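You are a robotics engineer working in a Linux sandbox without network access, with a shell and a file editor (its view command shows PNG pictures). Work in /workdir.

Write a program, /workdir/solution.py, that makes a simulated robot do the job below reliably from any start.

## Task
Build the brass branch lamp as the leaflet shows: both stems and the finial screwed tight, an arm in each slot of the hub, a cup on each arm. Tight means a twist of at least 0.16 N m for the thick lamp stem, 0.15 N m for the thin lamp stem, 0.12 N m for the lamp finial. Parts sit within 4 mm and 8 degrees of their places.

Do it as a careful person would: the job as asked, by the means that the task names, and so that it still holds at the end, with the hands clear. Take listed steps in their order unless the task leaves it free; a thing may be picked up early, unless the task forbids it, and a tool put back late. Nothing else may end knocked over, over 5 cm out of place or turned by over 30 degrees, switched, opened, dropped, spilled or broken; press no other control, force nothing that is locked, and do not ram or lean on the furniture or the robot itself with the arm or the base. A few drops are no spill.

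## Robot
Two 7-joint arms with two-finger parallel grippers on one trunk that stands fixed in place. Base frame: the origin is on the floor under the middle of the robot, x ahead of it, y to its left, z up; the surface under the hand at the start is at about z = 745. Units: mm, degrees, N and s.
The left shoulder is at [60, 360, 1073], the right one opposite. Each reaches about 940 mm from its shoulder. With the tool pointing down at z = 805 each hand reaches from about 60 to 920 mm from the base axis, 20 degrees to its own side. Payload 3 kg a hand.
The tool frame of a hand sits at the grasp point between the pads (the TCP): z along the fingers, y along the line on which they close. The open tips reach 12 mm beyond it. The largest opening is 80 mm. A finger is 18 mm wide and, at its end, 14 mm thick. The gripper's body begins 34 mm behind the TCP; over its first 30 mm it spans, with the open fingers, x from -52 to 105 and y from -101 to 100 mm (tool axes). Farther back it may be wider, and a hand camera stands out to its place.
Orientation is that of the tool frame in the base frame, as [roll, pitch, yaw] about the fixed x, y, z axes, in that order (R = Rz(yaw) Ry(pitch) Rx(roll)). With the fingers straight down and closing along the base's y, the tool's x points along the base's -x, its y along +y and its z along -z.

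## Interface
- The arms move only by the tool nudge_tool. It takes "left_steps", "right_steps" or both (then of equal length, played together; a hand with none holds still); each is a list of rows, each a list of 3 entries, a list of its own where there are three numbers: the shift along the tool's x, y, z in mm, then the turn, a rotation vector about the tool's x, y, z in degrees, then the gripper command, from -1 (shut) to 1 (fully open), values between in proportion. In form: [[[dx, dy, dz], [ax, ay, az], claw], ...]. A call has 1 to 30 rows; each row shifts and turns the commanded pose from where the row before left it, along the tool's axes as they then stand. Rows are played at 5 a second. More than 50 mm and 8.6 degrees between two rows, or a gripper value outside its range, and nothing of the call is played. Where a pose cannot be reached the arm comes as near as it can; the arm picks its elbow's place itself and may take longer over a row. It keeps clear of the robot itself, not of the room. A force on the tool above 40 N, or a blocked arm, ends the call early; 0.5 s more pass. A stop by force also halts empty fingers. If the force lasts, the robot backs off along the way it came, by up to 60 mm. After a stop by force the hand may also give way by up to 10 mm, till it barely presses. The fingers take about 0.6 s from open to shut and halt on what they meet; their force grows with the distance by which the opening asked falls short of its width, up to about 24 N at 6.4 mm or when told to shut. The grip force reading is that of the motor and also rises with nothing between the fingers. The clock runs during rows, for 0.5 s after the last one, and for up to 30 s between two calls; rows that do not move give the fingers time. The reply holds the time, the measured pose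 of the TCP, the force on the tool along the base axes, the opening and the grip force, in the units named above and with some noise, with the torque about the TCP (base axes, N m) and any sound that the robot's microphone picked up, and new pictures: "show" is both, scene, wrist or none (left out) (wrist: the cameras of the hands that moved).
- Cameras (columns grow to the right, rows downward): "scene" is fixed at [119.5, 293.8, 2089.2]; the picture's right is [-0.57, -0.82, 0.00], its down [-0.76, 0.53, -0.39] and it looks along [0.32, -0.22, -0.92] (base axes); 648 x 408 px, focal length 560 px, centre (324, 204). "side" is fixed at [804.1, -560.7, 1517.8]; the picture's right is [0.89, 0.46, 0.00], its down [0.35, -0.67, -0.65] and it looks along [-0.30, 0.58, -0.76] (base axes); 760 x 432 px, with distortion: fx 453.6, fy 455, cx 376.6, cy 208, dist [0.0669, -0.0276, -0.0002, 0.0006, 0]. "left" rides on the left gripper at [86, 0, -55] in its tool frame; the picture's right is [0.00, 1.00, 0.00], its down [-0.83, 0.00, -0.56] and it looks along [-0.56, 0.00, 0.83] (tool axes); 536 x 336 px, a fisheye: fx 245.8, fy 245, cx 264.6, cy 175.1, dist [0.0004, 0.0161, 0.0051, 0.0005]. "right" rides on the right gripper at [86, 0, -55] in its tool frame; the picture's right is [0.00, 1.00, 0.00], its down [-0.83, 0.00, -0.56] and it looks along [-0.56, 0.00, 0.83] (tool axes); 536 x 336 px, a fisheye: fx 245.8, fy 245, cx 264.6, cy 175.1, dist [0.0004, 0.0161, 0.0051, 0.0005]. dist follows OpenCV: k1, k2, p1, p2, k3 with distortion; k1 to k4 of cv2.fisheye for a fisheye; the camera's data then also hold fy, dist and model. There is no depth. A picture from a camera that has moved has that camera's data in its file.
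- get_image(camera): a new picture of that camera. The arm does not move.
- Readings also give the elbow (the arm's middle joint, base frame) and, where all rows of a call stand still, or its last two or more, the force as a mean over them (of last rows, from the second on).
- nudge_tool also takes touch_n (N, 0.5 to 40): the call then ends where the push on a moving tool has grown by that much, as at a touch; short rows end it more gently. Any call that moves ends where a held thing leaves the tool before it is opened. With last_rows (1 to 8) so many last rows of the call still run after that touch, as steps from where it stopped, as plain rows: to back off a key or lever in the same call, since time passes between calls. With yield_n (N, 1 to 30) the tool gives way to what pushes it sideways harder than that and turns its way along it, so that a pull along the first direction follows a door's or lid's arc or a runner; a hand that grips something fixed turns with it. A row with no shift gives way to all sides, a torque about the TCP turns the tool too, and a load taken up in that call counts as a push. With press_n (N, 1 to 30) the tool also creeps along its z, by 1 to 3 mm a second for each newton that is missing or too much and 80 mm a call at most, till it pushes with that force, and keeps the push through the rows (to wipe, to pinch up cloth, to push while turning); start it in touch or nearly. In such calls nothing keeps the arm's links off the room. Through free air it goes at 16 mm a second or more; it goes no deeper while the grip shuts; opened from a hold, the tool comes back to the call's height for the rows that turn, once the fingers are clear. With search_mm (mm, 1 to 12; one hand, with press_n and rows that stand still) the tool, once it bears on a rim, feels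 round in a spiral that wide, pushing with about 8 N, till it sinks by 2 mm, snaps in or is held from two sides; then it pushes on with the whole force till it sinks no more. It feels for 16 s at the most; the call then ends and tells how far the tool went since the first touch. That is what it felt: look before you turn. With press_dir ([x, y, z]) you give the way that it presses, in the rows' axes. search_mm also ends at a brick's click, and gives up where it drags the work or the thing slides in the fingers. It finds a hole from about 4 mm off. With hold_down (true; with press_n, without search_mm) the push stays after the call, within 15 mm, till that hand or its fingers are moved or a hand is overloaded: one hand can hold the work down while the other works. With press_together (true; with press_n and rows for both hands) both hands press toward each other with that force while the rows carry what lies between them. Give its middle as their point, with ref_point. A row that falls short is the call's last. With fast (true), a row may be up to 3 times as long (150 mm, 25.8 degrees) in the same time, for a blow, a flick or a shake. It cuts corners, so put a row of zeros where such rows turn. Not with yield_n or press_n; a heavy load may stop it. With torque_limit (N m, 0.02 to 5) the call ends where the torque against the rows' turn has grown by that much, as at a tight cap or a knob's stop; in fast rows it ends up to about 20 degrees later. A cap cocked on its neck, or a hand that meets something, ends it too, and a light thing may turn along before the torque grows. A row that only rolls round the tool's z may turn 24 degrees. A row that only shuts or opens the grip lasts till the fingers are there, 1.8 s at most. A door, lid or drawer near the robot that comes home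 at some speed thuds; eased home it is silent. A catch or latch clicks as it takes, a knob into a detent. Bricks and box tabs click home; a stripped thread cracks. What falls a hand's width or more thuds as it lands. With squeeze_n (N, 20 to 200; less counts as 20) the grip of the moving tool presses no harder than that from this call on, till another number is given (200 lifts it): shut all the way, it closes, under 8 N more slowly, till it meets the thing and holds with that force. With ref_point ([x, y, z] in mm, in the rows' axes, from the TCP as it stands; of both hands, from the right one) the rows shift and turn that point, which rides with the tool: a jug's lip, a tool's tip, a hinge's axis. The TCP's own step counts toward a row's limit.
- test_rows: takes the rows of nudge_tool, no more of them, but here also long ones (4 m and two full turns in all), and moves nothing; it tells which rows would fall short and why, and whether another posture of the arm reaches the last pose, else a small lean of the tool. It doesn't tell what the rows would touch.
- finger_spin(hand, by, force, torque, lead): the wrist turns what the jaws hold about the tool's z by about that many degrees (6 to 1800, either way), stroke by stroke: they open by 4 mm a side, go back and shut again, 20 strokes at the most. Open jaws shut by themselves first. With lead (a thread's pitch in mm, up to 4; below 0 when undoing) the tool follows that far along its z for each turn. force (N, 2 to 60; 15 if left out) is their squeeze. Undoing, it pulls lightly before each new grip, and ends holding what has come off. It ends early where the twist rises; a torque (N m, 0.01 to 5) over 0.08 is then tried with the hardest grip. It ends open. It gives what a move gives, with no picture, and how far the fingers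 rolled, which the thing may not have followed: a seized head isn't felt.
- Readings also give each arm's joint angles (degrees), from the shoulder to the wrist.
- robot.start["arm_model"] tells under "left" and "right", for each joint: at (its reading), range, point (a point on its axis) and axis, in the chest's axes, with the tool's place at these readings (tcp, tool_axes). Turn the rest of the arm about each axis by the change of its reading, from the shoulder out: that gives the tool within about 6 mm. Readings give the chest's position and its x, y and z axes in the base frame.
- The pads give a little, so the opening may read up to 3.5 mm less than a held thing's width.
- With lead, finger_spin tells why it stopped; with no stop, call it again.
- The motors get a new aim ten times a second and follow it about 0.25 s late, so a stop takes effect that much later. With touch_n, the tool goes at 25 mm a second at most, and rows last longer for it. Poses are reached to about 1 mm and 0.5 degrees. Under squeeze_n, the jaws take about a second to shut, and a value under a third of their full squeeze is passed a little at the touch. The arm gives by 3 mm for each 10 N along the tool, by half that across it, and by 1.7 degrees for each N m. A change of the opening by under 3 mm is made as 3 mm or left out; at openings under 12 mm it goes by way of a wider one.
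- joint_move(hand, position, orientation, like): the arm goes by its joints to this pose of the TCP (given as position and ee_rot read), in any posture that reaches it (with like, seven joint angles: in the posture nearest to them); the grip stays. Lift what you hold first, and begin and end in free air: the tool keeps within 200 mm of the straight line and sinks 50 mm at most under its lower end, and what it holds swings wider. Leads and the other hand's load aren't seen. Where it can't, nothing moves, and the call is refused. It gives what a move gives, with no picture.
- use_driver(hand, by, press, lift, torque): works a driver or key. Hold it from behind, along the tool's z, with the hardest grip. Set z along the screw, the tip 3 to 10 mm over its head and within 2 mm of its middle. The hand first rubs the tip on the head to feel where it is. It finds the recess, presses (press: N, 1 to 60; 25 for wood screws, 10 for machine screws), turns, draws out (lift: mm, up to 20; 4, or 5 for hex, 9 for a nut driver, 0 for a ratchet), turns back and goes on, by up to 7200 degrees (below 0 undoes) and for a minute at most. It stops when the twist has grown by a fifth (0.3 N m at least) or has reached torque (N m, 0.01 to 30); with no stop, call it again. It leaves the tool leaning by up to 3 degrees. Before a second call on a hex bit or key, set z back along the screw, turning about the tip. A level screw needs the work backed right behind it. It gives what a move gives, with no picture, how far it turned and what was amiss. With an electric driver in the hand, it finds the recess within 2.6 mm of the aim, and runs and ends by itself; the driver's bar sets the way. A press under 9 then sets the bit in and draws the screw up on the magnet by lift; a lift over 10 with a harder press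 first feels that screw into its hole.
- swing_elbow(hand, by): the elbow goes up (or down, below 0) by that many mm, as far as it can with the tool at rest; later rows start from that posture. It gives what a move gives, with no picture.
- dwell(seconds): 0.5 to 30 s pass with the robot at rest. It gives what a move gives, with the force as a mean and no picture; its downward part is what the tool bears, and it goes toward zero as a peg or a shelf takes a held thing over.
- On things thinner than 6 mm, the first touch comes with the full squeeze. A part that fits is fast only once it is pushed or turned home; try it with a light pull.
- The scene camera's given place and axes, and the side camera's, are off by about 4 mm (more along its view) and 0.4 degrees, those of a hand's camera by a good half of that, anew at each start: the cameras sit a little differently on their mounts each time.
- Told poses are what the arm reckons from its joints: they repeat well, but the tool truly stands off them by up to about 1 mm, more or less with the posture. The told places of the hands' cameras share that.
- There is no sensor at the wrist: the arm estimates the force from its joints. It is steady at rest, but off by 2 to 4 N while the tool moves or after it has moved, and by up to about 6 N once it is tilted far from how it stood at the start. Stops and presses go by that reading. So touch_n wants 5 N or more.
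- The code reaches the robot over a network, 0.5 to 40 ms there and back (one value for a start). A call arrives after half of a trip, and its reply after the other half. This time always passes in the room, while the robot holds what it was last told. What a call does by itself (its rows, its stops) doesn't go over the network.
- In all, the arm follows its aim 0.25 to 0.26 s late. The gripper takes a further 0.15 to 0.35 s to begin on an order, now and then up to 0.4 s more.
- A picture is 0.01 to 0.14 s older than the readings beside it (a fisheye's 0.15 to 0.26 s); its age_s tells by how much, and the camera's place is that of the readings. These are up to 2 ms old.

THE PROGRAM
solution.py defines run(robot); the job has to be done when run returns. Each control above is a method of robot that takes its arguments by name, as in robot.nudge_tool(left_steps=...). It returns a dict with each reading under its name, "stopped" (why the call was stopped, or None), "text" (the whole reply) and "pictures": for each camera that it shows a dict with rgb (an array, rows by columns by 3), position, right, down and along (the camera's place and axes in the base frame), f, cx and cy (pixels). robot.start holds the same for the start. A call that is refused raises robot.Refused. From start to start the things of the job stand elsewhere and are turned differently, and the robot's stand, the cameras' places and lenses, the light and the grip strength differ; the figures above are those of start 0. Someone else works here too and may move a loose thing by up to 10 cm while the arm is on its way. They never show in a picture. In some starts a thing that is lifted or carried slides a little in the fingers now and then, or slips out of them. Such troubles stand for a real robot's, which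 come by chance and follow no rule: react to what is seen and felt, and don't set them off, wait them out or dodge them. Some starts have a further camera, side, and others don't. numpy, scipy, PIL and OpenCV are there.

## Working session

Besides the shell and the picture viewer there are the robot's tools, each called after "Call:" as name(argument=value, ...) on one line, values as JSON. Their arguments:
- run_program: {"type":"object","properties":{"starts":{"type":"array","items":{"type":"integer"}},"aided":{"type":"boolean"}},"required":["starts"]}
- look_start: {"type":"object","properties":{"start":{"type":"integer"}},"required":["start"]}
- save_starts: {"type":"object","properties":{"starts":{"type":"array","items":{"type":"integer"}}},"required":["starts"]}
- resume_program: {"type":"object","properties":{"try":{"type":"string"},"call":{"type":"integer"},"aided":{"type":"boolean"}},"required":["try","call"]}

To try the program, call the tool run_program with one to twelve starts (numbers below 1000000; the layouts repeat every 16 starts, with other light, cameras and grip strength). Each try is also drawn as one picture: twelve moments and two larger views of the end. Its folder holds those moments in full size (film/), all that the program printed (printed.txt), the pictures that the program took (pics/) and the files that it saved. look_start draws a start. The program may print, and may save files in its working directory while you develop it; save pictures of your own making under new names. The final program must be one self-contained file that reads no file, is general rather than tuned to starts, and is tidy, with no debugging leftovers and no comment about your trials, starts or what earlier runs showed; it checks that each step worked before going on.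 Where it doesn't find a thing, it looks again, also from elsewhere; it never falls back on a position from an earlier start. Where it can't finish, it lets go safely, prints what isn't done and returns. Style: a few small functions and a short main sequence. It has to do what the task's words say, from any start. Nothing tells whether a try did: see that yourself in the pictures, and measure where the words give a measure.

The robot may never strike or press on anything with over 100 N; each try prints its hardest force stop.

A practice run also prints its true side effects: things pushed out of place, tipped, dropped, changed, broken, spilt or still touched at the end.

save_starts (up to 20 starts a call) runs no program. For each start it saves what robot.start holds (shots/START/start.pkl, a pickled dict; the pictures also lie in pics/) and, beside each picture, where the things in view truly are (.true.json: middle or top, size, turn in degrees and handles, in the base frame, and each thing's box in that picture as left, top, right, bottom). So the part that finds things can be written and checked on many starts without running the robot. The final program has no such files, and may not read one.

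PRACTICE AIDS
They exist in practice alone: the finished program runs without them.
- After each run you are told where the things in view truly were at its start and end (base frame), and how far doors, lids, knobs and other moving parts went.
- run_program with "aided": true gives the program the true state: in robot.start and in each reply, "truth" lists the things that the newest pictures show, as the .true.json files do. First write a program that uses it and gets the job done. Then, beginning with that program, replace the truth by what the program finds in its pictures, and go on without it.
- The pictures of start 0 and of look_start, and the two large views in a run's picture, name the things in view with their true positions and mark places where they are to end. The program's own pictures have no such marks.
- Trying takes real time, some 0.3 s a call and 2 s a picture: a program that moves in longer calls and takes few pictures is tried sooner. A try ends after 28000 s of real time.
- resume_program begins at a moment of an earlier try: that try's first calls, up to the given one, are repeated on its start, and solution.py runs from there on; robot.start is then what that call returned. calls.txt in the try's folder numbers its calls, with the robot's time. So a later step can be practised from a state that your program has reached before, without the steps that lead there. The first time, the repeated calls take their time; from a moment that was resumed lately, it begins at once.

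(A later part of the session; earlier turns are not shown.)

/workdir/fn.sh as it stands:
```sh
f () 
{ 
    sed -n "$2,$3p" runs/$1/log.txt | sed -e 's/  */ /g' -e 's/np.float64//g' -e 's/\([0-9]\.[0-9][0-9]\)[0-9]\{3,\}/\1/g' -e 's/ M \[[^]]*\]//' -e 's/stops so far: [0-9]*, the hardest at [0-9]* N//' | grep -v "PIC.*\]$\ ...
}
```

Call:
run_program(starts=[116,117,118,119,120,121,122,123,124,125,126,127])

```text
start 116: the program ran to its end; ended at 1340 s after 671 calls; force stops 0; side effects: none; picture: runs/038_start116/film.png
truly, at the start (base frame, mm): slotted lamp hub middle [597.0, -61.0, 764.0], turned 156.0 degrees; lamp arm middle [417.0, 283.0, 758.0], turned 120.0 degrees; lamp arm middle [486.0, 315.0, 778.0], turned 176.0 degrees; lamp arm middle [634.0, 333.0, 774.0], turned -40.0 degrees; lamp arm middle [462.0, 246.0, 758.0], turned -95.0 degrees; lamp arm middle [486.0, 149.0, 758.0], turned -150.0 degrees; wick cup middle [426.0, -167.0, 766.0], turned -157.0 degrees; wick cup middle [542.0, -149.0, 766.0], turned 69.0 degrees; wick cup middle [661.0, -164.0, 766.0], turned 123.0 degrees; wick cup middle [501.0, -271.0, 766.0], turned -90.0 degrees; wick cup middle [553.0, -232.0, 766.0], turned -76.0 degrees; top dish middle [522.0, 389.0, 765.0], turned 82.0 degrees; thick lamp stem middle [614.0, -272.0, 770.0], turned -52.0 degrees; thin lamp stem middle [531.0, -111.0, 800.0], turned -90.0 degrees; lamp finial middle [429.0, -47.0, 765.0], turned -178.0 degrees; lamp foot middle [591.0, 79.0, 773.0], turned -90.0 degrees
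truly, at the end (base frame, mm): slotted lamp hub middle [591.0, 78.0, 856.0], turned 126.0 degrees; lamp arm middle [636.0, 45.0, 870.0], turned -36.0 degrees; lamp arm middle [534.0, 79.0, 870.0], turned 180.0 degrees; lamp arm middle [573.0, 25.0, 870.0], turned -108.0 degrees; lamp arm middle [574.0, 132.0, 870.0], turned 108.0 degrees; lamp arm middle [637.0, 111.0, 870.0], turned 36.0 degrees; wick cup middle [563.0, 165.0, 895.0], turned 163.0 degrees; wick cup middle [562.0, -8.0, 895.0], turned 59.0 degrees; wick cup middle [664.0, 24.0, 895.0], turned -89.0 degrees; wick cup middle [664.0, 131.0, 895.0], turned -92.0 degrees; wick cup middle [500.0, 79.0, 895.0], turned 17.0 degrees; top dish middle [591.0, 79.0, 941.0], turned 156.0 degrees; thick lamp stem middle [591.0, 78.0, 830.0], turned -91.0 degrees; thin lamp stem middle [591.0, 78.0, 914.0], turned -122.0 degrees; lamp finial middle [591.0, 78.0, 977.0], turned -111.0 degrees; teacloth middle [595.0, 583.0, 768.0], its own corners [[562.0, 568.0, 745.0], [631.0, 512.0, 746.0], [675.0, 652.0, 746.0], [505.0, 635.0, 746.0]], 29% lying open
Setback: the arm has slipped out
The lamp is built.

start 117: the program ran to its end; ended at 1285 s after 616 calls; force stops 0; side effects: none; picture: runs/038_start117/film.png
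truly, at the start (base frame, mm): slotted lamp hub middle [600.0, -84.0, 764.0], turned -139.0 degrees; lamp arm middle [428.0, 395.0, 755.0], turned -134.0 degrees; lamp arm middle [506.0, 277.0, 776.0], turned -90.0 degrees; lamp arm middle [561.0, 277.0, 776.0], turned -90.0 degrees; lamp arm middle [468.0, 168.0, 758.0], turned -114.0 degrees; lamp arm middle [671.0, 277.0, 776.0], turned -90.0 degrees; wick cup middle [433.0, -257.0, 766.0], turned -170.0 degrees; wick cup middle [625.0, -272.0, 766.0], turned 94.0 degrees; wick cup middle [420.0, -146.0, 766.0], turned 34.0 degrees; wick cup middle [504.0, -216.0, 766.0], turned -180.0 degrees; wick cup middle [628.0, -164.0, 766.0], turned 180.0 degrees; top dish middle [541.0, 409.0, 765.0], turned -90.0 degrees; thick lamp stem middle [510.0, -165.0, 770.0], turned 64.0 degrees; thin lamp stem middle [463.0, -35.0, 765.0], turned 142.0 degrees; lamp finial middle [481.0, -105.0, 765.0], turned -9.0 degrees; lamp foot middle [591.0, 79.0, 773.0], turned -90.0 degrees
truly, at the end (base frame, mm): slotted lamp hub middle [591.0, 80.0, 856.0], turned 126.0 degrees; lamp arm middle [574.0, 26.0, 870.0], turned -108.0 degrees; lamp arm middle [637.0, 47.0, 870.0], turned -36.0 degrees; lamp arm middle [574.0, 134.0, 870.0], turned 108.0 degrees; lamp arm middle [637.0, 113.0, 870.0], turned 36.0 degrees; lamp arm middle [534.0, 80.0, 870.0], turned -180.0 degrees; wick cup middle [563.0, -7.0, 895.0], turned -93.0 degrees; wick cup middle [500.0, 80.0, 895.0], turned -54.0 degrees; wick cup middle [563.0, 166.0, 895.0], turned 18.0 degrees; wick cup middle [665.0, 27.0, 895.0], turned -56.0 degrees; wick cup middle [664.0, 133.0, 895.0], turned 158.0 degrees; top dish middle [591.0, 80.0, 941.0], turned -26.0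 degrees; thick lamp stem middle [591.0, 80.0, 830.0], turned 53.0 degrees; thin lamp stem middle [591.0, 80.0, 914.0], turned 84.0 degrees; lamp finial middle [591.0, 80.0, 977.0], turned 32.0 degrees; teacloth middle [595.0, 583.0, 768.0], its own corners [[562.0, 568.0, 745.0], [631.0, 512.0, 746.0], [675.0, 652.0, 746.0], [505.0, 635.0, 746.0]], 29% lying open
The lamp is built.

start 118: the program ran to its end; ended at 1296 s after 631 calls; force stops 0; side effects: none; picture: runs/038_start118/film.png
truly, at the start (base frame, mm): slotted lamp hub middle [651.0, -122.0, 764.0], turned 92.0 degrees; lamp arm middle [458.0, 125.0, 754.0], turned -1.0 degrees; lamp arm middle [695.0, 320.0, 758.0], turned -4.0 degrees; lamp arm middle [474.0, 53.0, 758.0], turned -85.0 degrees; lamp arm middle [666.0, 227.0, 776.0], turned -90.0 degrees; lamp arm middle [721.0, 227.0, 776.0], turned -90.0 degrees; wick cup middle [462.0, -206.0, 766.0], turned 14.0 degrees; wick cup middle [591.0, -241.0, 766.0], turned -90.0 degrees; wick cup middle [703.0, -220.0, 766.0], turned 149.0 degrees; wick cup middle [472.0, -297.0, 766.0], turned -138.0 degrees; wick cup middle [631.0, -321.0, 766.0], turned -90.0 degrees; top dish middle [510.0, 380.0, 765.0], turned -16.0 degrees; thick lamp stem middle [555.0, -292.0, 770.0], turned 100.0 degrees; thin lamp stem middle [676.0, -336.0, 765.0], turned 110.0 degrees; lamp finial middle [525.0, -177.0, 765.0], turned 56.0 degrees; green parts board middle [621.0, 29.0, 759.0], turned -90.0 degrees
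truly, at the end (base frame, mm): slotted lamp hub middle [641.0, 30.0, 856.0], turned 127.0 degrees; lamp arm middle [584.0, 29.0, 870.0], turned -179.0 degrees; lamp arm middle [687.0, -3.0, 870.0], turned -35.0 degrees; lamp arm middle [624.0, -25.0, 870.0], turned -107.0 degrees; lamp arm middle [686.0, 63.0, 870.0], turned 37.0 degrees; lamp arm middle [623.0, 83.0, 870.0], turned 109.0 degrees; wick cup middle [612.0, 115.0, 895.0], turned 17.0 degrees; wick cup middle [614.0, -57.0, 895.0], turned 163.0 degrees; wick cup middle [550.0, 29.0, 895.0], turned 125.0 degrees; wick cup middle [714.0, 84.0, 895.0], turned -91.0 degrees; wick cup middle [715.0, -23.0, 895.0], turned -54.0 degrees; top dish middle [640.0, 29.0, 941.0], turned 49.0 degrees; thick lamp stem middle [641.0, 29.0, 830.0], turned -92.0 degrees; thin lamp stem middle [641.0, 29.0, 914.0], turned -91.0 degrees; lamp finial middle [641.0, 29.0, 977.0], turned 68.0 degrees; teacloth middle [645.0, 533.0, 768.0], its own corners [[612.0, 518.0, 745.0], [681.0, 462.0, 746.0], [725.0, 602.0, 746.0], [555.0, 585.0, 746.0]], 29% lying open
The lamp is built.

start 119: the program ran to its end; ended at 1474 s after 719 calls; force stops 0; side effects: none; picture: runs/038_start119/film.png
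truly, at the start (base frame, mm): slotted lamp hub middle [707.0, -79.0, 764.0], turned 45.0 degrees; lamp arm middle [514.0, 225.0, 755.0], turned 36.0 degrees; lamp arm middle [606.0, 277.0, 776.0], turned -90.0 degrees; lamp arm middle [528.0, 177.0, 758.0], turned -99.0 degrees; lamp arm middle [798.0, 431.0, 758.0], turned -140.0 degrees; lamp arm middle [814.0, 264.0, 758.0], turned 117.0 degrees; wick cup middle [535.0, -194.0, 766.0], turned 92.0 degrees; wick cup middle [641.0, -191.0, 766.0], turned -90.0 degrees; wick cup middle [729.0, -166.0, 766.0], turned -25.0 degrees; wick cup middle [564.0, -288.0, 766.0], turned 163.0 degrees; wick cup middle [689.0, -289.0, 766.0], turned -6.0 degrees; top dish middle [578.0, 436.0, 765.0], turned 50.0 degrees; thick lamp stem middle [637.0, -234.0, 770.0], turned 91.0 degrees; thin lamp stem middle [605.0, -42.0, 765.0], turned 45.0 degrees; lamp finial middle [609.0, -101.0, 765.0], turned 141.0 degrees; lamp foot middle [691.0, 79.0, 773.0], turned -90.0 degrees
truly, at the end (base frame, mm): slotted lamp hub middle [648.0, 80.0, 856.0], turned 114.0 degrees; lamp arm middle [619.0, 31.0, 870.0], turned -120.0 degrees; lamp arm middle [642.0, 137.0, 870.0], turned 96.0 degrees; lamp arm middle [700.0, 103.0, 870.0], turned 24.0 degrees; lamp arm middle [686.0, 38.0, 870.0], turned -48.0 degrees; lamp arm middle [592.0, 92.0, 870.0], turned 168.0 degrees; wick cup middle [638.0, 171.0, 895.0], turned 77.0 degrees; wick cup middle [709.0, 13.0, 895.0], turned -31.0 degrees; wick cup middle [559.0, 100.0, 895.0], turned -72.0 degrees; wick cup middle [602.0, 2.0, 895.0], turned -139.0 degrees; wick cup middle [730.0, 117.0, 895.0], turned 44.0 degrees; top dish middle [648.0, 80.0, 941.0], turned 109.0 degrees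; thick lamp stem middle [648.0, 80.0, 830.0], turned -91.0 degrees; thin lamp stem middle [648.0, 80.0, 914.0], turned -72.0 degrees; lamp finial middle [648.0, 80.0, 977.0], turned -137.0 degrees; teacloth middle [695.0, 583.0, 768.0], its own corners [[662.0, 568.0, 745.0], [731.0, 512.0, 746.0], [775.0, 652.0, 746.0], [605.0, 634.0, 746.0]], 29% lying open
Setback: the finial is not where it was
Setback: the arm was not gripped
The lamp is built.

start 120: the program ran to its end; ended at 1431 s after 696 calls; force stops 0; side effects: none; picture: runs/038_start120/film.png
truly, at the start (base frame, mm): slotted lamp hub middle [705.0, -218.0, 764.0], turned -171.0 degrees; lamp arm middle [465.0, 149.0, 756.0], turned 46.0 degrees; lamp arm middle [739.0, 364.0, 758.0], turned -91.0 degrees; lamp arm middle [517.0, 7.0, 758.0], turned 171.0 degrees; lamp arm middle [487.0, 117.0, 757.0], turned 44.0 degrees; lamp arm middle [721.0, 227.0, 776.0], turned -90.0 degrees; wick cup middle [554.0, -148.0, 766.0], turned -20.0 degrees; wick cup middle [504.0, -332.0, 766.0], turned 49.0 degrees; wick cup middle [462.0, -162.0, 766.0], turned -106.0 degrees; wick cup middle [471.0, -231.0, 766.0], turned -87.0 degrees; wick cup middle [631.0, -321.0, 766.0], turned -90.0 degrees; top dish middle [539.0, 379.0, 765.0], turned -36.0 degrees; thick lamp stem middle [521.0, -101.0, 798.0], turned -90.0 degrees; thin lamp stem middle [673.0, -346.0, 765.0], turned 0.0 degrees; lamp finial middle [580.0, -225.0, 765.0], turned 82.0 degrees; lamp foot middle [641.0, 29.0, 773.0], turned -90.0 degrees
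truly, at the end (base frame, mm): slotted lamp hub middle [640.0, 30.0, 856.0], turned -17.0 degrees; lamp arm middle [685.0, 64.0, 870.0], turned 37.0 degrees; lamp arm middle [623.0, -24.0, 870.0], turned -107.0 degrees; lamp arm middle [686.0, -2.0, 870.0], turned -35.0 degrees; lamp arm middle [622.0, 84.0, 870.0], turned 109.0 degrees; lamp arm middle [583.0, 29.0, 870.0], turned -179.0 degrees; wick cup middle [611.0, 116.0, 895.0], turned -123.0 degrees; wick cup middle [613.0, -57.0, 895.0], turned 54.0 degrees; wick cup middle [714.0, -22.0, 895.0], turned 88.0 degrees; wick cup middle [712.0, 85.0, 895.0], turned -164.0 degrees; wick cup middle [549.0, 29.0, 895.0], turned 92.0 degrees; top dish middle [640.0, 30.0, 941.0], turned -117.0 degrees; thick lamp stem middle [640.0, 30.0, 830.0], turned -41.0 degrees; thin lamp stem middle [640.0, 30.0, 914.0], turned -88.0 degrees; lamp finial middle [640.0, 30.0, 977.0], turned 32.0 degrees; teacloth middle [645.0, 533.0, 768.0], its own corners [[612.0, 518.0, 745.0], [681.0, 462.0, 746.0], [725.0, 602.0, 746.0], [555.0, 584.0, 746.0]], 29% lying open
Setback: the arm does not go in
The lamp is built.

start 121: the program ran to its end; ended at 1524 s after 722 calls; force stops 0; side effects: none; picture: runs/038_start121/film.png
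truly, at the start (base frame, mm): slotted lamp hub middle [741.0, -142.0, 764.0], turned -31.0 degrees; lamp arm middle [532.0, 168.0, 758.0], turned 127.0 degrees; lamp arm middle [606.0, 177.0, 776.0], turned -90.0 degrees; lamp arm middle [661.0, 177.0, 776.0], turned -90.0 degrees; lamp arm middle [716.0, 177.0, 776.0], turned -90.0 degrees; lamp arm middle [771.0, 177.0, 776.0], turned -90.0 degrees; wick cup middle [549.0, -309.0, 766.0], turned 79.0 degrees; wick cup middle [762.0, -351.0, 766.0], turned -88.0 degrees; wick cup middle [721.0, -291.0, 766.0], turned -90.0 degrees; wick cup middle [622.0, -287.0, 766.0], turned -107.0 degrees; wick cup middle [618.0, -142.0, 766.0], turned 170.0 degrees; top dish middle [627.0, 337.0, 765.0], turned -179.0 degrees; thick lamp stem middle [571.0, -151.0, 798.0], turned -90.0 degrees; thin lamp stem middle [603.0, -391.0, 765.0], turned 171.0 degrees; lamp finial middle [757.0, -300.0, 765.0], turned -148.0 degrees; green parts board middle [671.0, -21.0, 759.0], turned -90.0 degrees
truly, at the end (base frame, mm): slotted lamp hub middle [647.0, -21.0, 856.0], turned -162.0 degrees; lamp arm middle [693.0, 12.0, 870.0], turned 36.0 degrees; lamp arm middle [693.0, -55.0, 870.0], turned -36.0 degrees; lamp arm middle [631.0, 33.0, 870.0], turned 108.0 degrees; lamp arm middle [591.0, -21.0, 870.0], turned 180.0 degrees; lamp arm middle [629.0, -75.0, 870.0], turned -108.0 degrees; wick cup middle [721.0, -75.0, 895.0], turned 158.0 degrees; wick cup middle [721.0, 32.0, 895.0], turned 52.0 degrees; wick cup middle [621.0, 65.0, 895.0], turned 18.0 degrees; wick cup middle [557.0, -21.0, 895.0], turned -126.0 degrees; wick cup middle [619.0, -107.0, 895.0], turned -123.0 degrees; top dish middle [648.0, -21.0,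 941.0], turned 79.0 degrees; thick lamp stem middle [648.0, -21.0, 830.0], turned -106.0 degrees; thin lamp stem middle [648.0, -21.0, 914.0], turned -66.0 degrees; lamp finial middle [648.0, -21.0, 977.0], turned -131.0 degrees; teacloth middle [695.0, 483.0, 768.0], its own corners [[662.0, 468.0, 745.0], [731.0, 412.0, 746.0], [775.0, 552.0, 746.0], [605.0, 535.0, 746.0]], 28% lying open
Setback: the arm was not handed over
Setback: the cup is not where it was
The lamp is built.

start 122: the program ran to its end; ended at 1346 s after 646 calls; force stops 0; side effects: none; picture: runs/038_start122/film.png
truly, at the start (base frame, mm): slotted lamp hub middle [603.0, -135.0, 764.0], turned -81.0 degrees; lamp arm middle [451.0, 227.0, 776.0], turned -90.0 degrees; lamp arm middle [524.0, 290.0, 758.0], turned -46.0 degrees; lamp arm middle [460.0, 110.0, 758.0], turned 170.0 degrees; lamp arm middle [616.0, 227.0, 776.0], turned -90.0 degrees; lamp arm middle [702.0, 301.0, 758.0], turned -96.0 degrees; wick cup middle [415.0, -299.0, 766.0], turned 100.0 degrees; wick cup middle [541.0, -241.0, 766.0], turned -90.0 degrees; wick cup middle [670.0, -284.0, 766.0], turned -155.0 degrees; wick cup middle [501.0, -321.0, 766.0], turned -90.0 degrees; wick cup middle [518.0, -99.0, 766.0], turned 179.0 degrees; top dish middle [506.0, 379.0, 765.0], turned 86.0 degrees; thick lamp stem middle [453.0, -202.0, 770.0], turned -70.0 degrees; thin lamp stem middle [605.0, -274.0, 765.0], turned 6.0 degrees; lamp finial middle [638.0, -222.0, 765.0], turned 176.0 degrees; lamp foot middle [591.0, 29.0, 773.0], turned -90.0 degrees
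truly, at the end (base frame, mm): slotted lamp hub middle [591.0, 29.0, 856.0], turned 126.0 degrees; lamp arm middle [636.0, -4.0, 870.0], turned -36.0 degrees; lamp arm middle [573.0, -25.0, 870.0], turned -108.0 degrees; lamp arm middle [636.0, 62.0, 870.0], turned 36.0 degrees; lamp arm middle [573.0, 83.0, 870.0], turned 108.0 degrees; lamp arm middle [534.0, 30.0, 870.0], turned 180.0 degrees; wick cup middle [664.0, 82.0, 895.0], turned -66.0 degrees; wick cup middle [563.0, 116.0, 895.0], turned -55.0 degrees; wick cup middle [500.0, 30.0, 895.0], turned -160.0 degrees; wick cup middle [664.0, -25.0, 895.0], turned 17.0 degrees; wick cup middle [562.0, -57.0, 895.0], turned 162.0 degrees; top dish middle [590.0, 29.0, 941.0], turned 148.0 degrees; thick lamp stem middle [591.0, 29.0, 830.0], turned 52.0 degrees; thin lamp stem middle [591.0, 29.0, 914.0], turned -119.0 degrees; lamp finial middle [591.0, 29.0, 977.0], turned -136.0 degrees; teacloth middle [595.0, 533.0, 768.0], its own corners [[562.0, 518.0, 745.0], [631.0, 462.0, 746.0], [675.0, 602.0, 746.0], [505.0, 585.0, 746.0]], 29% lying open
Setback: the cup is not where it was
The lamp is built.

start 123: the program ran to its end; ended at 1548 s after 744 calls; force stops 0; side effects: none; picture: runs/038_start123/film.png
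truly, at the start (base frame, mm): slotted lamp hub middle [718.0, -152.0, 764.0], turned -67.0 degrees; lamp arm middle [513.0, 274.0, 756.0], turned 84.0 degrees; lamp arm middle [540.0, 214.0, 767.0], turned -133.0 degrees; lamp arm middle [518.0, 143.0, 756.0], turned -4.0 degrees; lamp arm middle [716.0, 227.0, 776.0], turned -90.0 degrees; lamp arm middle [771.0, 227.0, 776.0], turned -90.0 degrees; wick cup middle [523.0, -169.0, 766.0], turned 80.0 degrees; wick cup middle [654.0, -304.0, 766.0], turned -161.0 degrees; wick cup middle [762.0, -234.0, 766.0], turned -127.0 degrees; wick cup middle [567.0, -323.0, 766.0], turned 65.0 degrees; wick cup middle [752.0, -315.0, 766.0], turned 125.0 degrees; top dish middle [596.0, 366.0, 765.0], turned -111.0 degrees; thick lamp stem middle [571.0, -101.0, 798.0], turned -90.0 degrees; thin lamp stem middle [631.0, -161.0, 800.0], turned -90.0 degrees; lamp finial middle [612.0, -92.0, 765.0], turned 39.0 degrees; lamp foot middle [691.0, 29.0, 773.0], turned -90.0 degrees
truly, at the end (base frame, mm): slotted lamp hub middle [649.0, 30.0, 856.0], turned 119.0 degrees; lamp arm middle [690.0, -9.0, 870.0], turned -43.0 degrees; lamp arm middle [625.0, -22.0, 870.0], turned -115.0 degrees; lamp arm middle [698.0, 57.0, 870.0], turned 29.0 degrees; lamp arm middle [592.0, 37.0, 870.0], turned 173.0 degrees; lamp arm middle [638.0, 86.0, 870.0], turned 101.0 degrees; wick cup middle [632.0, 119.0, 895.0], turned 81.0 degrees; wick cup middle [728.0, 74.0, 895.0], turned -135.0 degrees; wick cup middle [715.0, -32.0, 895.0], turned 46.0 degrees; wick cup middle [610.0, -53.0, 895.0], turned 119.0 degrees; wick cup middle [559.0, 41.0, 895.0], turned 47.0 degrees; top dish middle [649.0, 31.0, 941.0], turned 140.0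 degrees; thick lamp stem middle [649.0, 30.0, 830.0], turned -16.0 degrees; thin lamp stem middle [649.0, 30.0, 914.0], turned -90.0 degrees; lamp finial middle [649.0, 30.0, 977.0], turned -143.0 degrees; teacloth middle [695.0, 533.0, 768.0], its own corners [[662.0, 518.0, 745.0], [731.0, 462.0, 746.0], [775.0, 602.0, 746.0], [605.0, 585.0, 746.0]], 28% lying open
Setback: the hub has slipped out
Setback: the arm has slipped out
Setback: the arm has slipped out
Setback: the arm has slipped out
The lamp is built.

start 124: the program ran to its end; ended at 1482 s after 734 calls; force stops 0; side effects: none; picture: runs/038_start124/film.png
truly, at the start (base frame, mm): slotted lamp hub middle [592.0, -41.0, 764.0], turned 166.0 degrees; lamp arm middle [459.0, 142.0, 758.0], turned -123.0 degrees; lamp arm middle [424.0, 320.0, 757.0], turned -25.0 degrees; lamp arm middle [561.0, 327.0, 776.0], turned -90.0 degrees; lamp arm middle [616.0, 327.0, 776.0], turned -90.0 degrees; lamp arm middle [690.0, 358.0, 767.0], turned -125.0 degrees; wick cup middle [540.0, -160.0, 766.0], turned 67.0 degrees; wick cup middle [417.0, -212.0, 766.0], turned -157.0 degrees; wick cup middle [667.0, -230.0, 766.0], turned 128.0 degrees; wick cup middle [499.0, -233.0, 766.0], turned 134.0 degrees; wick cup middle [630.0, -153.0, 766.0], turned -54.0 degrees; top dish middle [524.0, 452.0, 765.0], turned -154.0 degrees; thick lamp stem middle [475.0, 0.0, 770.0], turned 66.0 degrees; thin lamp stem middle [674.0, -64.0, 765.0], turned 12.0 degrees; lamp finial middle [444.0, -73.0, 765.0], turned 37.0 degrees; lamp foot middle [591.0, 129.0, 773.0], turned -90.0 degrees
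truly, at the end (base frame, mm): slotted lamp hub middle [589.0, 130.0, 856.0], turned -18.0 degrees; lamp arm middle [635.0, 97.0, 870.0], turned -36.0 degrees; lamp arm middle [571.0, 184.0, 870.0], turned 108.0 degrees; lamp arm middle [572.0, 76.0, 870.0], turned -108.0 degrees; lamp arm middle [635.0, 164.0, 870.0], turned 36.0 degrees; lamp arm middle [533.0, 130.0, 870.0], turned -180.0 degrees; wick cup middle [498.0, 130.0, 895.0], turned 51.0 degrees; wick cup middle [560.0, 217.0, 895.0], turned 161.0 degrees; wick cup middle [562.0, 44.0, 895.0], turned -163.0 degrees; wick cup middle [662.0, 185.0, 895.0], turned 124.0 degrees; wick cup middle [663.0, 78.0, 895.0], turned 126.0 degrees; top dish middle [589.0, 131.0, 941.0], turned -96.0 degrees; thick lamp stem middle [589.0, 131.0, 830.0], turned -92.0 degrees; thin lamp stem middle [589.0, 131.0, 914.0], turned 73.0 degrees; lamp finial middle [589.0, 131.0, 977.0], turned 85.0 degrees; teacloth middle [595.0, 633.0, 768.0], its own corners [[562.0, 618.0, 745.0], [631.0, 562.0, 746.0], [675.0, 702.0, 746.0], [505.0, 685.0, 746.0]], 29% lying open
Setback: the right arm was stopped on its way
Setback: the arm was not gripped
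The lamp is built.

start 125: the program ran to its end; ended at 1372 s after 638 calls; force stops 0; side effects: none; picture: runs/038_start125/film.png
truly, at the start (base frame, mm): slotted lamp hub middle [625.0, -1.0, 764.0], turned -25.0 degrees; lamp arm middle [565.0, 324.0, 758.0], turned 67.0 degrees; lamp arm middle [476.0, 140.0, 758.0], turned -51.0 degrees; lamp arm middle [536.0, 207.0, 758.0], turned 162.0 degrees; lamp arm middle [489.0, 466.0, 758.0], turned -56.0 degrees; lamp arm middle [693.0, 386.0, 758.0], turned -65.0 degrees; wick cup middle [465.0, -127.0, 766.0], turned -1.0 degrees; wick cup middle [591.0, -141.0, 766.0], turned -90.0 degrees; wick cup middle [703.0, -96.0, 766.0], turned -131.0 degrees; wick cup middle [546.0, -195.0, 766.0], turned -109.0 degrees; wick cup middle [692.0, -226.0, 766.0], turned -98.0 degrees; top dish middle [557.0, 472.0, 765.0], turned 73.0 degrees; thick lamp stem middle [497.0, 7.0, 770.0], turned 160.0 degrees; thin lamp stem middle [546.0, -56.0, 765.0], turned 61.0 degrees; lamp finial middle [634.0, -213.0, 765.0], turned -167.0 degrees; lamp foot middle [641.0, 129.0, 773.0], turned -90.0 degrees
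truly, at the end (base frame, mm): slotted lamp hub middle [643.0, 128.0, 856.0], turned 107.0 degrees; lamp arm middle [589.0, 146.0, 870.0], turned 161.0 degrees; lamp arm middle [697.0, 144.0, 870.0], turned 17.0 degrees; lamp arm middle [644.0, 184.0, 870.0], turned 89.0 degrees; lamp arm middle [675.0, 81.0, 870.0], turned -55.0 degrees; lamp arm middle [608.0, 82.0, 870.0], turned -127.0 degrees; wick cup middle [644.0, 218.0, 895.0], turned -79.0 degrees; wick cup middle [729.0, 154.0, 895.0], turned 106.0 degrees; wick cup middle [695.0, 53.0, 895.0], turned 0.0 degrees; wick cup middle [557.0, 157.0, 895.0], turned -1.0 degrees; wick cup middle [588.0, 55.0, 895.0], turned -122.0 degrees; top dish middle [643.0, 127.0, 941.0], turned 65.0 degrees; thick lamp stem middle [643.0, 128.0, 830.0], turned -89.0 degrees; thin lamp stem middle [643.0, 128.0, 914.0], turned 133.0 degrees; lamp finial middle [643.0, 128.0, 977.0], turned -124.0 degrees; teacloth middle [645.0, 633.0, 768.0], its own corners [[612.0, 618.0, 745.0], [681.0, 562.0, 746.0], [725.0, 702.0, 746.0], [555.0, 684.0, 746.0]], 29% lying open
The lamp is built.

start 126: the program ran to its end; ended at 1432 s after 689 calls; force stops 0; side effects: none; picture: runs/038_start126/film.png
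truly, at the start (base frame, mm): slotted lamp hub middle [663.0, -46.0, 764.0], turned -65.0 degrees; lamp arm middle [420.0, 213.0, 767.0], turned 97.0 degrees; lamp arm middle [417.0, 132.0, 757.0], turned -57.0 degrees; lamp arm middle [518.0, 279.0, 758.0], turned 9.0 degrees; lamp arm middle [616.0, 277.0, 776.0], turned -90.0 degrees; lamp arm middle [671.0, 277.0, 776.0], turned -90.0 degrees; wick cup middle [440.0, -201.0, 766.0], turned -179.0 degrees; wick cup middle [574.0, -178.0, 766.0], turned 53.0 degrees; wick cup middle [659.0, -179.0, 766.0], turned 45.0 degrees; wick cup middle [475.0, -290.0, 766.0], turned 127.0 degrees; wick cup middle [581.0, -271.0, 766.0], turned -90.0 degrees; top dish middle [527.0, 398.0, 765.0], turned -27.0 degrees; thick lamp stem middle [516.0, -38.0, 770.0], turned -121.0 degrees; thin lamp stem middle [593.0, -110.0, 765.0], turned 38.0 degrees; lamp finial middle [664.0, -270.0, 765.0], turned 172.0 degrees; lamp leaflet middle [850.0, 115.0, 878.0], turned -90.0 degrees
truly, at the end (base frame, mm): slotted lamp hub middle [590.0, 79.0, 856.0], turned -90.0 degrees; lamp arm middle [636.0, 113.0, 870.0], turned 36.0 degrees; lamp arm middle [636.0, 46.0, 870.0], turned -36.0 degrees; lamp arm middle [573.0, 25.0, 870.0], turned -108.0 degrees; lamp arm middle [573.0, 133.0, 870.0], turned 108.0 degrees; lamp arm middle [533.0, 80.0, 870.0], turned 180.0 degrees; wick cup middle [563.0, 166.0, 895.0], turned -15.0 degrees; wick cup middle [663.0, 133.0, 895.0], turned 126.0 degrees; wick cup middle [499.0, 80.0, 895.0], turned 18.0 degrees; wick cup middle [562.0, -7.0, 895.0], turned 54.0 degrees; wick cup middle [663.0, 26.0, 895.0], turned -126.0 degrees; top dish middle [590.0, 79.0, 941.0], turned 58.0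 degrees; thick lamp stem middle [590.0, 79.0, 830.0], turned -104.0 degrees; thin lamp stem middle [590.0, 79.0, 914.0], turned -102.0 degrees; lamp finial middle [590.0, 79.0, 977.0], turned -101.0 degrees; teacloth middle [595.0, 583.0, 768.0], its own corners [[562.0, 568.0, 745.0], [631.0, 512.0, 746.0], [675.0, 652.0, 746.0], [505.0, 635.0, 746.0]], 29% lying open
Setback: the thick stem has slipped out
Setback: the dish has slipped out
The lamp is built.

start 127: the program ran to its end; ended at 1379 s after 662 calls; force stops 0; side effects: none; picture: runs/038_start127/film.png
truly, at the start (base frame, mm): slotted lamp hub middle [585.0, -103.0, 764.0], turned 3.0 degrees; lamp arm middle [479.0, 161.0, 758.0], turned 134.0 degrees; lamp arm middle [556.0, 227.0, 776.0], turned -90.0 degrees; lamp arm middle [611.0, 227.0, 776.0], turned -90.0 degrees; lamp arm middle [688.0, 289.0, 758.0], turned 107.0 degrees; lamp arm middle [468.0, 116.0, 756.0], turned -27.0 degrees; wick cup middle [470.0, -339.0, 766.0], turned 165.0 degrees; wick cup middle [696.0, -239.0, 766.0], turned -109.0 degrees; wick cup middle [710.0, -164.0, 766.0], turned -8.0 degrees; wick cup middle [597.0, -183.0, 766.0], turned -97.0 degrees; wick cup middle [687.0, -323.0, 766.0], turned 55.0 degrees; top dish middle [591.0, 359.0, 765.0], turned -90.0 degrees; thick lamp stem middle [518.0, -178.0, 770.0], turned 127.0 degrees; thin lamp stem middle [628.0, -245.0, 765.0], turned 130.0 degrees; lamp finial middle [472.0, -276.0, 765.0], turned 104.0 degrees; green parts board middle [621.0, 29.0, 759.0], turned -90.0 degrees
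truly, at the end (base frame, mm): slotted lamp hub middle [638.0, 30.0, 856.0], turned -91.0 degrees; lamp arm middle [622.0, 85.0, 870.0], turned 107.0 degrees; lamp arm middle [684.0, -4.0, 870.0], turned -37.0 degrees; lamp arm middle [582.0, 32.0, 870.0], turned 179.0 degrees; lamp arm middle [620.0, -23.0, 870.0], turned -109.0 degrees; lamp arm middle [685.0, 63.0, 870.0], turned 35.0 degrees; wick cup middle [609.0, -56.0, 895.0], turned -156.0 degrees; wick cup middle [548.0, 32.0, 895.0], turned -164.0 degrees; wick cup middle [711.0, -24.0, 895.0], turned 110.0 degrees; wick cup middle [612.0, 117.0, 895.0], turned -125.0 degrees; wick cup middle [713.0, 82.0, 895.0], turned -129.0 degrees; top dish middle [638.0, 30.0, 941.0], turned -29.0 degrees; thick lamp stem middle [638.0, 30.0, 830.0], turned 60.0 degrees; thin lamp stem middle [638.0, 30.0, 914.0], turned 76.0 degrees; lamp finial middle [638.0, 30.0, 977.0], turned 148.0 degrees; teacloth middle [645.0, 533.0, 768.0], its own corners [[612.0, 518.0, 745.0], [681.0, 462.0, 746.0], [725.0, 602.0, 746.0], [555.0, 585.0, 746.0]], 29% lying open
Setback: the finial is not where it was
The lamp is built.
```

```bash
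cd /workdir; . ./fn.sh; cp -r src v/src_b; n=$(grep -n "TROUBLE the right arm was stopped" runs/038_start124/log.txt | cut -d: -f1); f 038_start124 $((n-26)) $((n+6)) 230; echo; n=$(grep -n "TROUBLE the arm was not handed" runs/038_start121/log.txt | cut -d: -f1); f 038_start121 $((n-26)) $((n+2)) 200; grep -c "POSTURE\|REFUSED\|UNEXPECTED" runs/038_*/log.txt | tr '\n' ' '
```

```text
 #221 l t680.7 [496.2 291.7 875.3] [179.8, 0.0, 146.5] F [ 0.1 3.2 -0.7] w 80.0 0.0 q [-22 4 31 149 -5 28 -21] 
 #222 l t682.1 [496. 161.7 825. ] [-179.9, 0.1, 146.6] F [0.4 0.6 0.3] w 80.0 0.1 q [ -9 19 30 140 -23 25 7] 
 see support 0.82 moved ((0.35), (0.19))
 arm [457.4 141.3 758.5] yaw -123.3 tilt 89.9
 #224 l t684.4 [496.4 162.1 790.9] [-179.9, 0.0, 146.7] F [-0.5 -0.1 1.4] w 23.9 0.0 q [ -5 24 25 139 -28 21 12] 
 #225 l t686.7 [496.1 161.8 765.2] [-179.9, 0.0, 146.7] F [0.2 0.9 1. ] w 23.9 0.1 q [ -2 28 21 138 -32 18 14] 
 short 1.2 low True
 #226 l t687.6 [496.1 161.8 765.2] [-179.9, 0.0, 146.7] F [0.2 0.8 1. ] w 8.9 34.1 q [ -2 28 21 138 -32 18 14] 
 width 8.9 nominal 9.5
 #227 l t688.7 [496.1 161.9 799.8] [179.9, -0.3, 146.7] F [ 0. -0.2 -1. ] w 8.9 34.3 q [ -5 23 26 139 -27 22 11] 
 hold arm support 0.95 251 change [0.5 1.2 0.2] [ 3.3 -0.5 0.1]
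 arm [457.7 141.8 790.4] yaw -123.3 tilt 89.6
handover left to hold 0 cost 19.3 [570.1 -70. 890. ] yaw 120.0 tilt 0.0
 #229 l t693.8 [496.6 291.1 849.6] [180.0, -0.2, 146.5] F [-0.6 1. 0.3] w 8.9 34.3 q [-18 9 25 148 -9 24 -18] 
 #230 l t695.9 [496.8 162.4 989.7] [179.8, -0.3, 146.8] F [1.4 1.3 0.6] w 8.9 34.1 q [ -1 -6 25 138 3 48 -11] 
 #231 l t698.0 [567.5 40.3 992.6] [162.0, -50.4, 75.6] F [-0.3 1.4 -0.5] w 8.9 34.4 q [ 38 20 9 110 -58 75 -37] 
 #232 l t701.5 [ 579.6 -108.2 1058.4] [-130.0, -89.9, -20.1] F [ 0.7 3. -1.6] w 8.9 34.3 q [ 54 34 6 95 -93 92 -52] 
 #233 l t703.6 [ 579.6 -108.2 869.6] [-7.5, -90.0, -143.1] F [ 0.7 0.8 -2.1] w 8.9 33.9 q [ 56 55 4 87 -94 91 -38] 
 #234 r t707.0 [ 633. -171.4 1138.7] [179.8, 19.9, 119.2] F [ 0.8 -1.2 1.1] w 37.6 0.1 q [ 47 7 -25 103 -18 70 90] 
REFUSED [ 66. 19.2 -30. 116.1 -13.5 50.5 106.1]
 #235 r t710.8 [565.7 -52.8 968.4] [180.0, 20.2, 120.1] F [-0.2 -0.2 1.3] w 37.6 0.0 q [ 17 17 20 114 -31 57 115] right hand out of reach, approached as far as the arm can: row 11 (row 11: the arm would meet the other arm; short b
TROUBLE the right arm was stopped on its way
 #236 l t711.7 [ 580.1 -107.5 869.2] [-153.7, -89.9, 3.3] F [-0.7 1.2 0.2] w 8.9 34.1 q [ 56 55 4 87 -94 91 -38] 
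 #237 r t712.6 [565.7 -53. 968.6] [-179.9, 20.1, 120.2] F [-0.5 -0.4 1.2] w 37.6 0.2 q [ 17 17 20 114 -31 57 115] 
put down [458.4 -20.6 758.4] yaw 180.0 tilt 90.0 0.30 -2.99
 #238 r t713.7 [ 566. -53.3 1018.9] [-179.9, 20.0, 120.2] F [-0.2 0.1 1.4] w 37.6 0.0 q [ 17 13 21 111 -28 63 111] 
 #239 r t716.1 [ 487.4 -420.2 1070.4] [179.9, -0.1, 77.2] F [-0.1 0.5 0.9] w 37.6 0.2 q [ -8 -20 0 140 0 60 95] 

 see support 0.85 moved ((2.09), (0.23))
 arm [661.3 178. 776. ] yaw -89.9 tilt 1.8
 #278 l t808.2 [661.6 168.5 801.2] [-179.9, 1.9, -89.9] F [ 2.1 0.6 -1.7] w 18.3 0.1 q [ 44 41 -27 107 26 39 92] 
 #279 l t810.5 [661.5 170.1 775.8] [-179.9, 1.9, -89.9] F [ 0.6 0.4 -0.8] w 18.3 0.1 q [ 43 44 -26 106 27 37 91] 
 short 0.2 low False
 #280 l t811.7 [661.3 170. 776. ] [-179.9, 1.9, -89.8] F [-0.6 0.2 -0.6] w 3.9 34.7 q [ 43 44 -26 106 27 37 92] 
 width 3.9 nominal 4.2
 #281 l t812.8 [661.3 170.1 810.7] [-179.9, 1.9, -89.8] F [ 0.2 -0.5 -2.5] w 3.9 35.2 q [ 44 40 -28 107 25 39 93] 
 hold arm support 0.80 77 change [-0.2 -0. 0.9] [-0.3 2.2 0.2]
 arm [661.3 178.1 810.7] yaw -89.8 tilt 1.8
handover left to hold 11 cost 22.7 [670.9 190. 890. ] yaw 0.0 tilt 0.0
 #283 l t816.2 [661.7 298. 810.4] [-179.9, 1.9, -89.9] F [ 0.5 0.5 -2.3] w 3.9 35.1 q [ 33 36 -27 114 24 36 81] 
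 #284 l t823.5 [678.4 189.9 890.8] [-179.9, 0.2, 0.1] F [ 2. -0.3 -2.3] w 3.9 34.7 q [ 14 29 2 106 -1 45 -164] 
 #285 r t826.5 [ 523.1 -321.9 987.1] [141.2, -38.9, -30.9] F [ 1. -1.8 0.9] w 17.7 0.0 q [ 17 2 5 135 -54 73 -82] 
 #286 r t832.7 [506.2 59.3 933.8] [-0.3, -80.2, -179.7] F [ 2.4 -0.9 0.1] w 17.7 0.1 q [ 48 31 11 128 -125 92 -21] 
 #287 r t835.8 [577.5 189.7 884.2] [-1.1, -80.1, -179.3] F [ 2.3 -0.7 1.5] w 17.7 0.1 q [ 51 54 10 92 -127 87 -32] 
 hold arm support 0.87 163 change [1.3 0. 0.2] [0.4 0.9 0.1]
 arm [671.8 189.9 890.3] yaw 0.0 tilt 0.9
 #290 r t838.3 [593.5 189.6 885.1] [-3.7, -79.3, -176.7] F [ 1.3 -1.1 1.3] w 17.7 0.0 q [ 51 56 9 90 -128 86 -32] 
 #291 r t841.0 [638.1 189.4 894.7] [-4.0, -79.3, -176.4] F [ 1.6 -0.5 -0.2] w 17.7 0.0 q [ 48 58 9 83 -130 81 -34] 
 #292 r t842.2 [578.5 189.4 882.8] [-3.7, -79.4, -176.6] F [ 2.5 -0.8 1. ] w 17.7 0.0 q [ 51 55 10 92 -127 88 -31] 
TROUBLE the arm was not handed over
 #293 l t843.1 [678.9 190. 890.3] [-179.9, 0.2, 0.1] F [ 2. 0.9 -1.9] w 3.9 35.1 q [ 14 29 2 106 -2 45 -164] 
 #294 r t844.1 [578.8 189.2 882.9] [-3.8, -79.3, -176.6] F [ 2.6 -0.8 1.3] w 17.7 0.0 q [ 51 55 10 92 -127 88 -31] 
runs/038_start116/log.txt:3 runs/038_start117/log.txt:0 runs/038_start118/log.txt:4 runs/038_start119/log.txt:1 runs/038_start120/log.txt:3 runs/038_start121/log.txt:3 runs/038_start122/log.txt:2 runs/038_start123/log.txt:2 runs/038_start124/log.txt:3 runs/038_start125/log.txt:1 runs/038_start126/log.txt:2 runs/038_start127/log.txt:1 
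```

```bash
cd /workdir; . ./fn.sh; grep -h -A1 "REFUSED" runs/038_*/log.txt | sed 's/  */ /g; s/ F \[.*\] w / w /' | cut -c1-260 | head -50; echo; grep -h -B1 "POSTURE" runs/038_*/log.txt | sed 's/  */ /g; s/ F \[.*\] w / w /' | cut -c1-200 | head -40; grep -h "meet the other\|out of reach" runs/03[3-8]_*/log.txt | wc -l;  grep -h "meet the other" runs/038_start124/log.txt | cut -c100-700; for r in 033 034 035 038; do echo $r $(cat runs/${r}_*/log.txt | grep -c REFUSED) $(cat runs/${r}_*/log.txt | grep -c POSTURE) $(cat runs/${r}_*/log.txt | grep -c "^handover"); done
```

```text
REFUSED [ 23.5 27.3 0. 106.9 30.3 35.5 -74.8]
 #515 r t1135.0 [673.4 -67.3 922.7] [-180.0, 21.7, -105.0] w 80.0 0.1 q [ 11 28 13 108 20 33 -69] 
REFUSED [ 23.5 27.3 0. 106.9 30.3 35.5 -74.8]
 #516 r PIC 158 [ 1.5 -0.5 1.1] [-3. -1. -0.]
--
REFUSED [ 21.9 23.8 1.1 88.8 47.5 89.6 -65.3]
 #425 r t1011.8 [ 570.6 24.6 1087.9] [137.6, 28.5, -109.9] w 16.7 24.7 q [ 24 24 0 89 46 89 -68] 
--
REFUSED [ 23.7 26.9 0. 107.5 30.4 35.3 -74.8]
 #578 r t1255.4 [669.7 -64.9 923.5] [179.9, 21.8, -105.0] w 79.9 0.1 q [ 12 28 13 108 20 33 -68] 
REFUSED [ 23.7 26.9 0. 107.5 30.4 35.3 -74.8]
 #579 r PIC 166 [ 1.5 -0.6 1.4] [-2. 1. -0.]
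--
REFUSED [ 58.9 13.4 -30. 125.2 116.1 18. -121.8]
 #605 r t1340.4 [607.9 -82.6 974.6] [-179.8, 51.0, -134.7] w 79.6 0.1 q [ 67 14 -38 126 116 20 -120] 
--
REFUSED [ 25.7 20.7 0. 117.5 33.1 31.3 -76.3]
 #497 r t1115.8 [624.3 -69. 923.8] [-180.0, 21.9, -105.1] w 80.1 0.1 q [ 12 21 14 118 24 29 -70] 
REFUSED [ 25.7 20.7 0. 117.5 33.1 31.3 -76.3]
 #498 r PIC 146 [ 1.1 -0.1 0.9] [-3. 1. -1.]
--
REFUSED [ 66. 19.2 -30. 116.1 -13.5 50.5 106.1]
 #235 r t710.8 [565.7 -52.8 968.4] [180.0, 20.2, 120.1] w 37.6 0.0 q [ 17 17 20 114 -31 57 115] right hand out of reach, approached as far as the arm can: row 11 (row 11: the arm would meet the other arm; short by 10.0 mm and 0.0 degrees)
--
REFUSED [ 36.4 26.3 0. 126.5 -0. 27.1 36.4]
 #189 l t500.6 [516. 98. 843.3] [-153.7, -8.8, 152.2] w 16.7 40.0 q [ 33 24 -9 123 38 52 -31] 

 #282 l t756.8 [557.1 137.7 975.5] [179.8, 14.1, 119.8] w 13.9 0.0 q [ 14 2 10 134 15 33 -49] 
POSTURE [ 23. 2.4 0. 134.3 15.5 33. -49.3]
--
 #496 l t1093.4 [501.7 139.2 936.4] [-178.9, 20.9, -179.8] w 4.1 30.9 q [ 15 -1 10 149 -30 15 53] 
POSTURE [ 24.7 -1.1 0. 148.7 -30.8 15.1 53.4]
--
 #638 l t1285.5 [522.1 142.1 948.4] [180.0, 36.0, 105.0] w 79.7 0.1 q [ 13 1 9 142 66 31 -109] 
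POSTURE [ 22.1 0.6 0. 141.9 65.8 31. -109.3]
--
 #165 r t439.7 [ 562. -109. 1043.7] [179.6, 51.1, -120.3] w 79.7 0.0 q [ 17 -5 8 137 86 27 -109] 
POSTURE [ 25.2 -4.5 0. 137. 85.8 26.4 -108.9]
--
 #473 r t1073.6 [ 587.7 -240.5 1015.3] [178.5, 15.5, 137.7] w 18.0 0.1 q [ 23 -1 -8 132 -19 41 70] 
POSTURE [ 14.6 -1.1 0.6 131.4 -18.8 41.9 70.5]
--
 #67 l t190.2 [527.3 142.2 957.2] [180.0, 50.9, 135.2] w 79.9 0.1 q [ 18 0 9 142 128 18 -140] 
POSTURE [ 26.8 -0.1 0. 141.5 127.4 17.7 -140.4]
--
 #70 l t209.6 [533.5 91.2 957.3] [179.5, 51.0, 134.6] w 80.0 0.1 q [ 24 5 8 135 136 13 -145] 
POSTURE [ 32.2 4.5 0. 135.1 134.6 14. -143.5]
--
 #501 l t1171.3 [ 589.9 246.8 1013.8] [-177.8, 16.4, -135.0] w 18.0 0.0 q [ 25 -1 -10 132 -20 41 74] 
POSTURE [ 15.8 -1.2 -1.1 131.9 -20.3 40.6 73.5]
--
 #66 r t187.5 [ 727.5 -130.3 837.2] [-179.5, -0.1, -43.1] w 13.5 0.1 q [ 20 44 -1 89 1 47 -119] stopped (right hand): the held thing left the tool; the commanded pose 
POSTURE [25.2 40.9 0. 69.8 0.2 69.5 31.2]
--
 #192 r t490.4 [ 569.1 -107.8 1043.3] [-179.8, 51.0, -119.7] w 79.6 0.1 q [ 16 -3 9 136 86 27 -109] 
POSTURE [ 24.9 -3.5 0. 135.9 85.4 26.7 -108.7]
--
 #248 l t733.2 [ 507.8 239.6 1012.5] [-180.0, -19.1, -179.8] w 23.0 0.1 q [ 25 0 -11 125 5 74 12] 
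POSTURE [ 13.4 0.2 0. 124.7 4.5 73.7 11.4]
--
 #344 l t891.8 [398.1 366.7 824.3] [175.2, 11.9, 64.6] w 18.1 0.0 q [ 22 1 -21 163 40 21 -153] 
POSTURE [ 30.2 1.5 -30. 163.1 40. 21.2 -152.7]
--
 #187 r t488.3 [ 561.7 -9.9 1043.8] [179.9, 50.9, -120.0] w 80.0 0.0 q [ 23 3 14 128 89 17 -105] 
POSTURE [ 36.9 3.3 0. 128.1 90.2 17.7 -105.2]
--
 #265 l t763.5 [555.6 138.7 975.4] [-179.9, 13.8, 120.0] w 37.4 0.0 q [ 9 2 14 134 14 33 -49] 
1
 w 37.6 0.0 q [ 17  17  20 114 -31  57 115]   right hand out of reach, approached as far as the arm can: row 11 (row 11: the arm would meet the other arm; short by 10.0 mm and 0.0 degrees)
033 0 10 40
034 0 8 52
035 0 10 47
038 10 15 128
```

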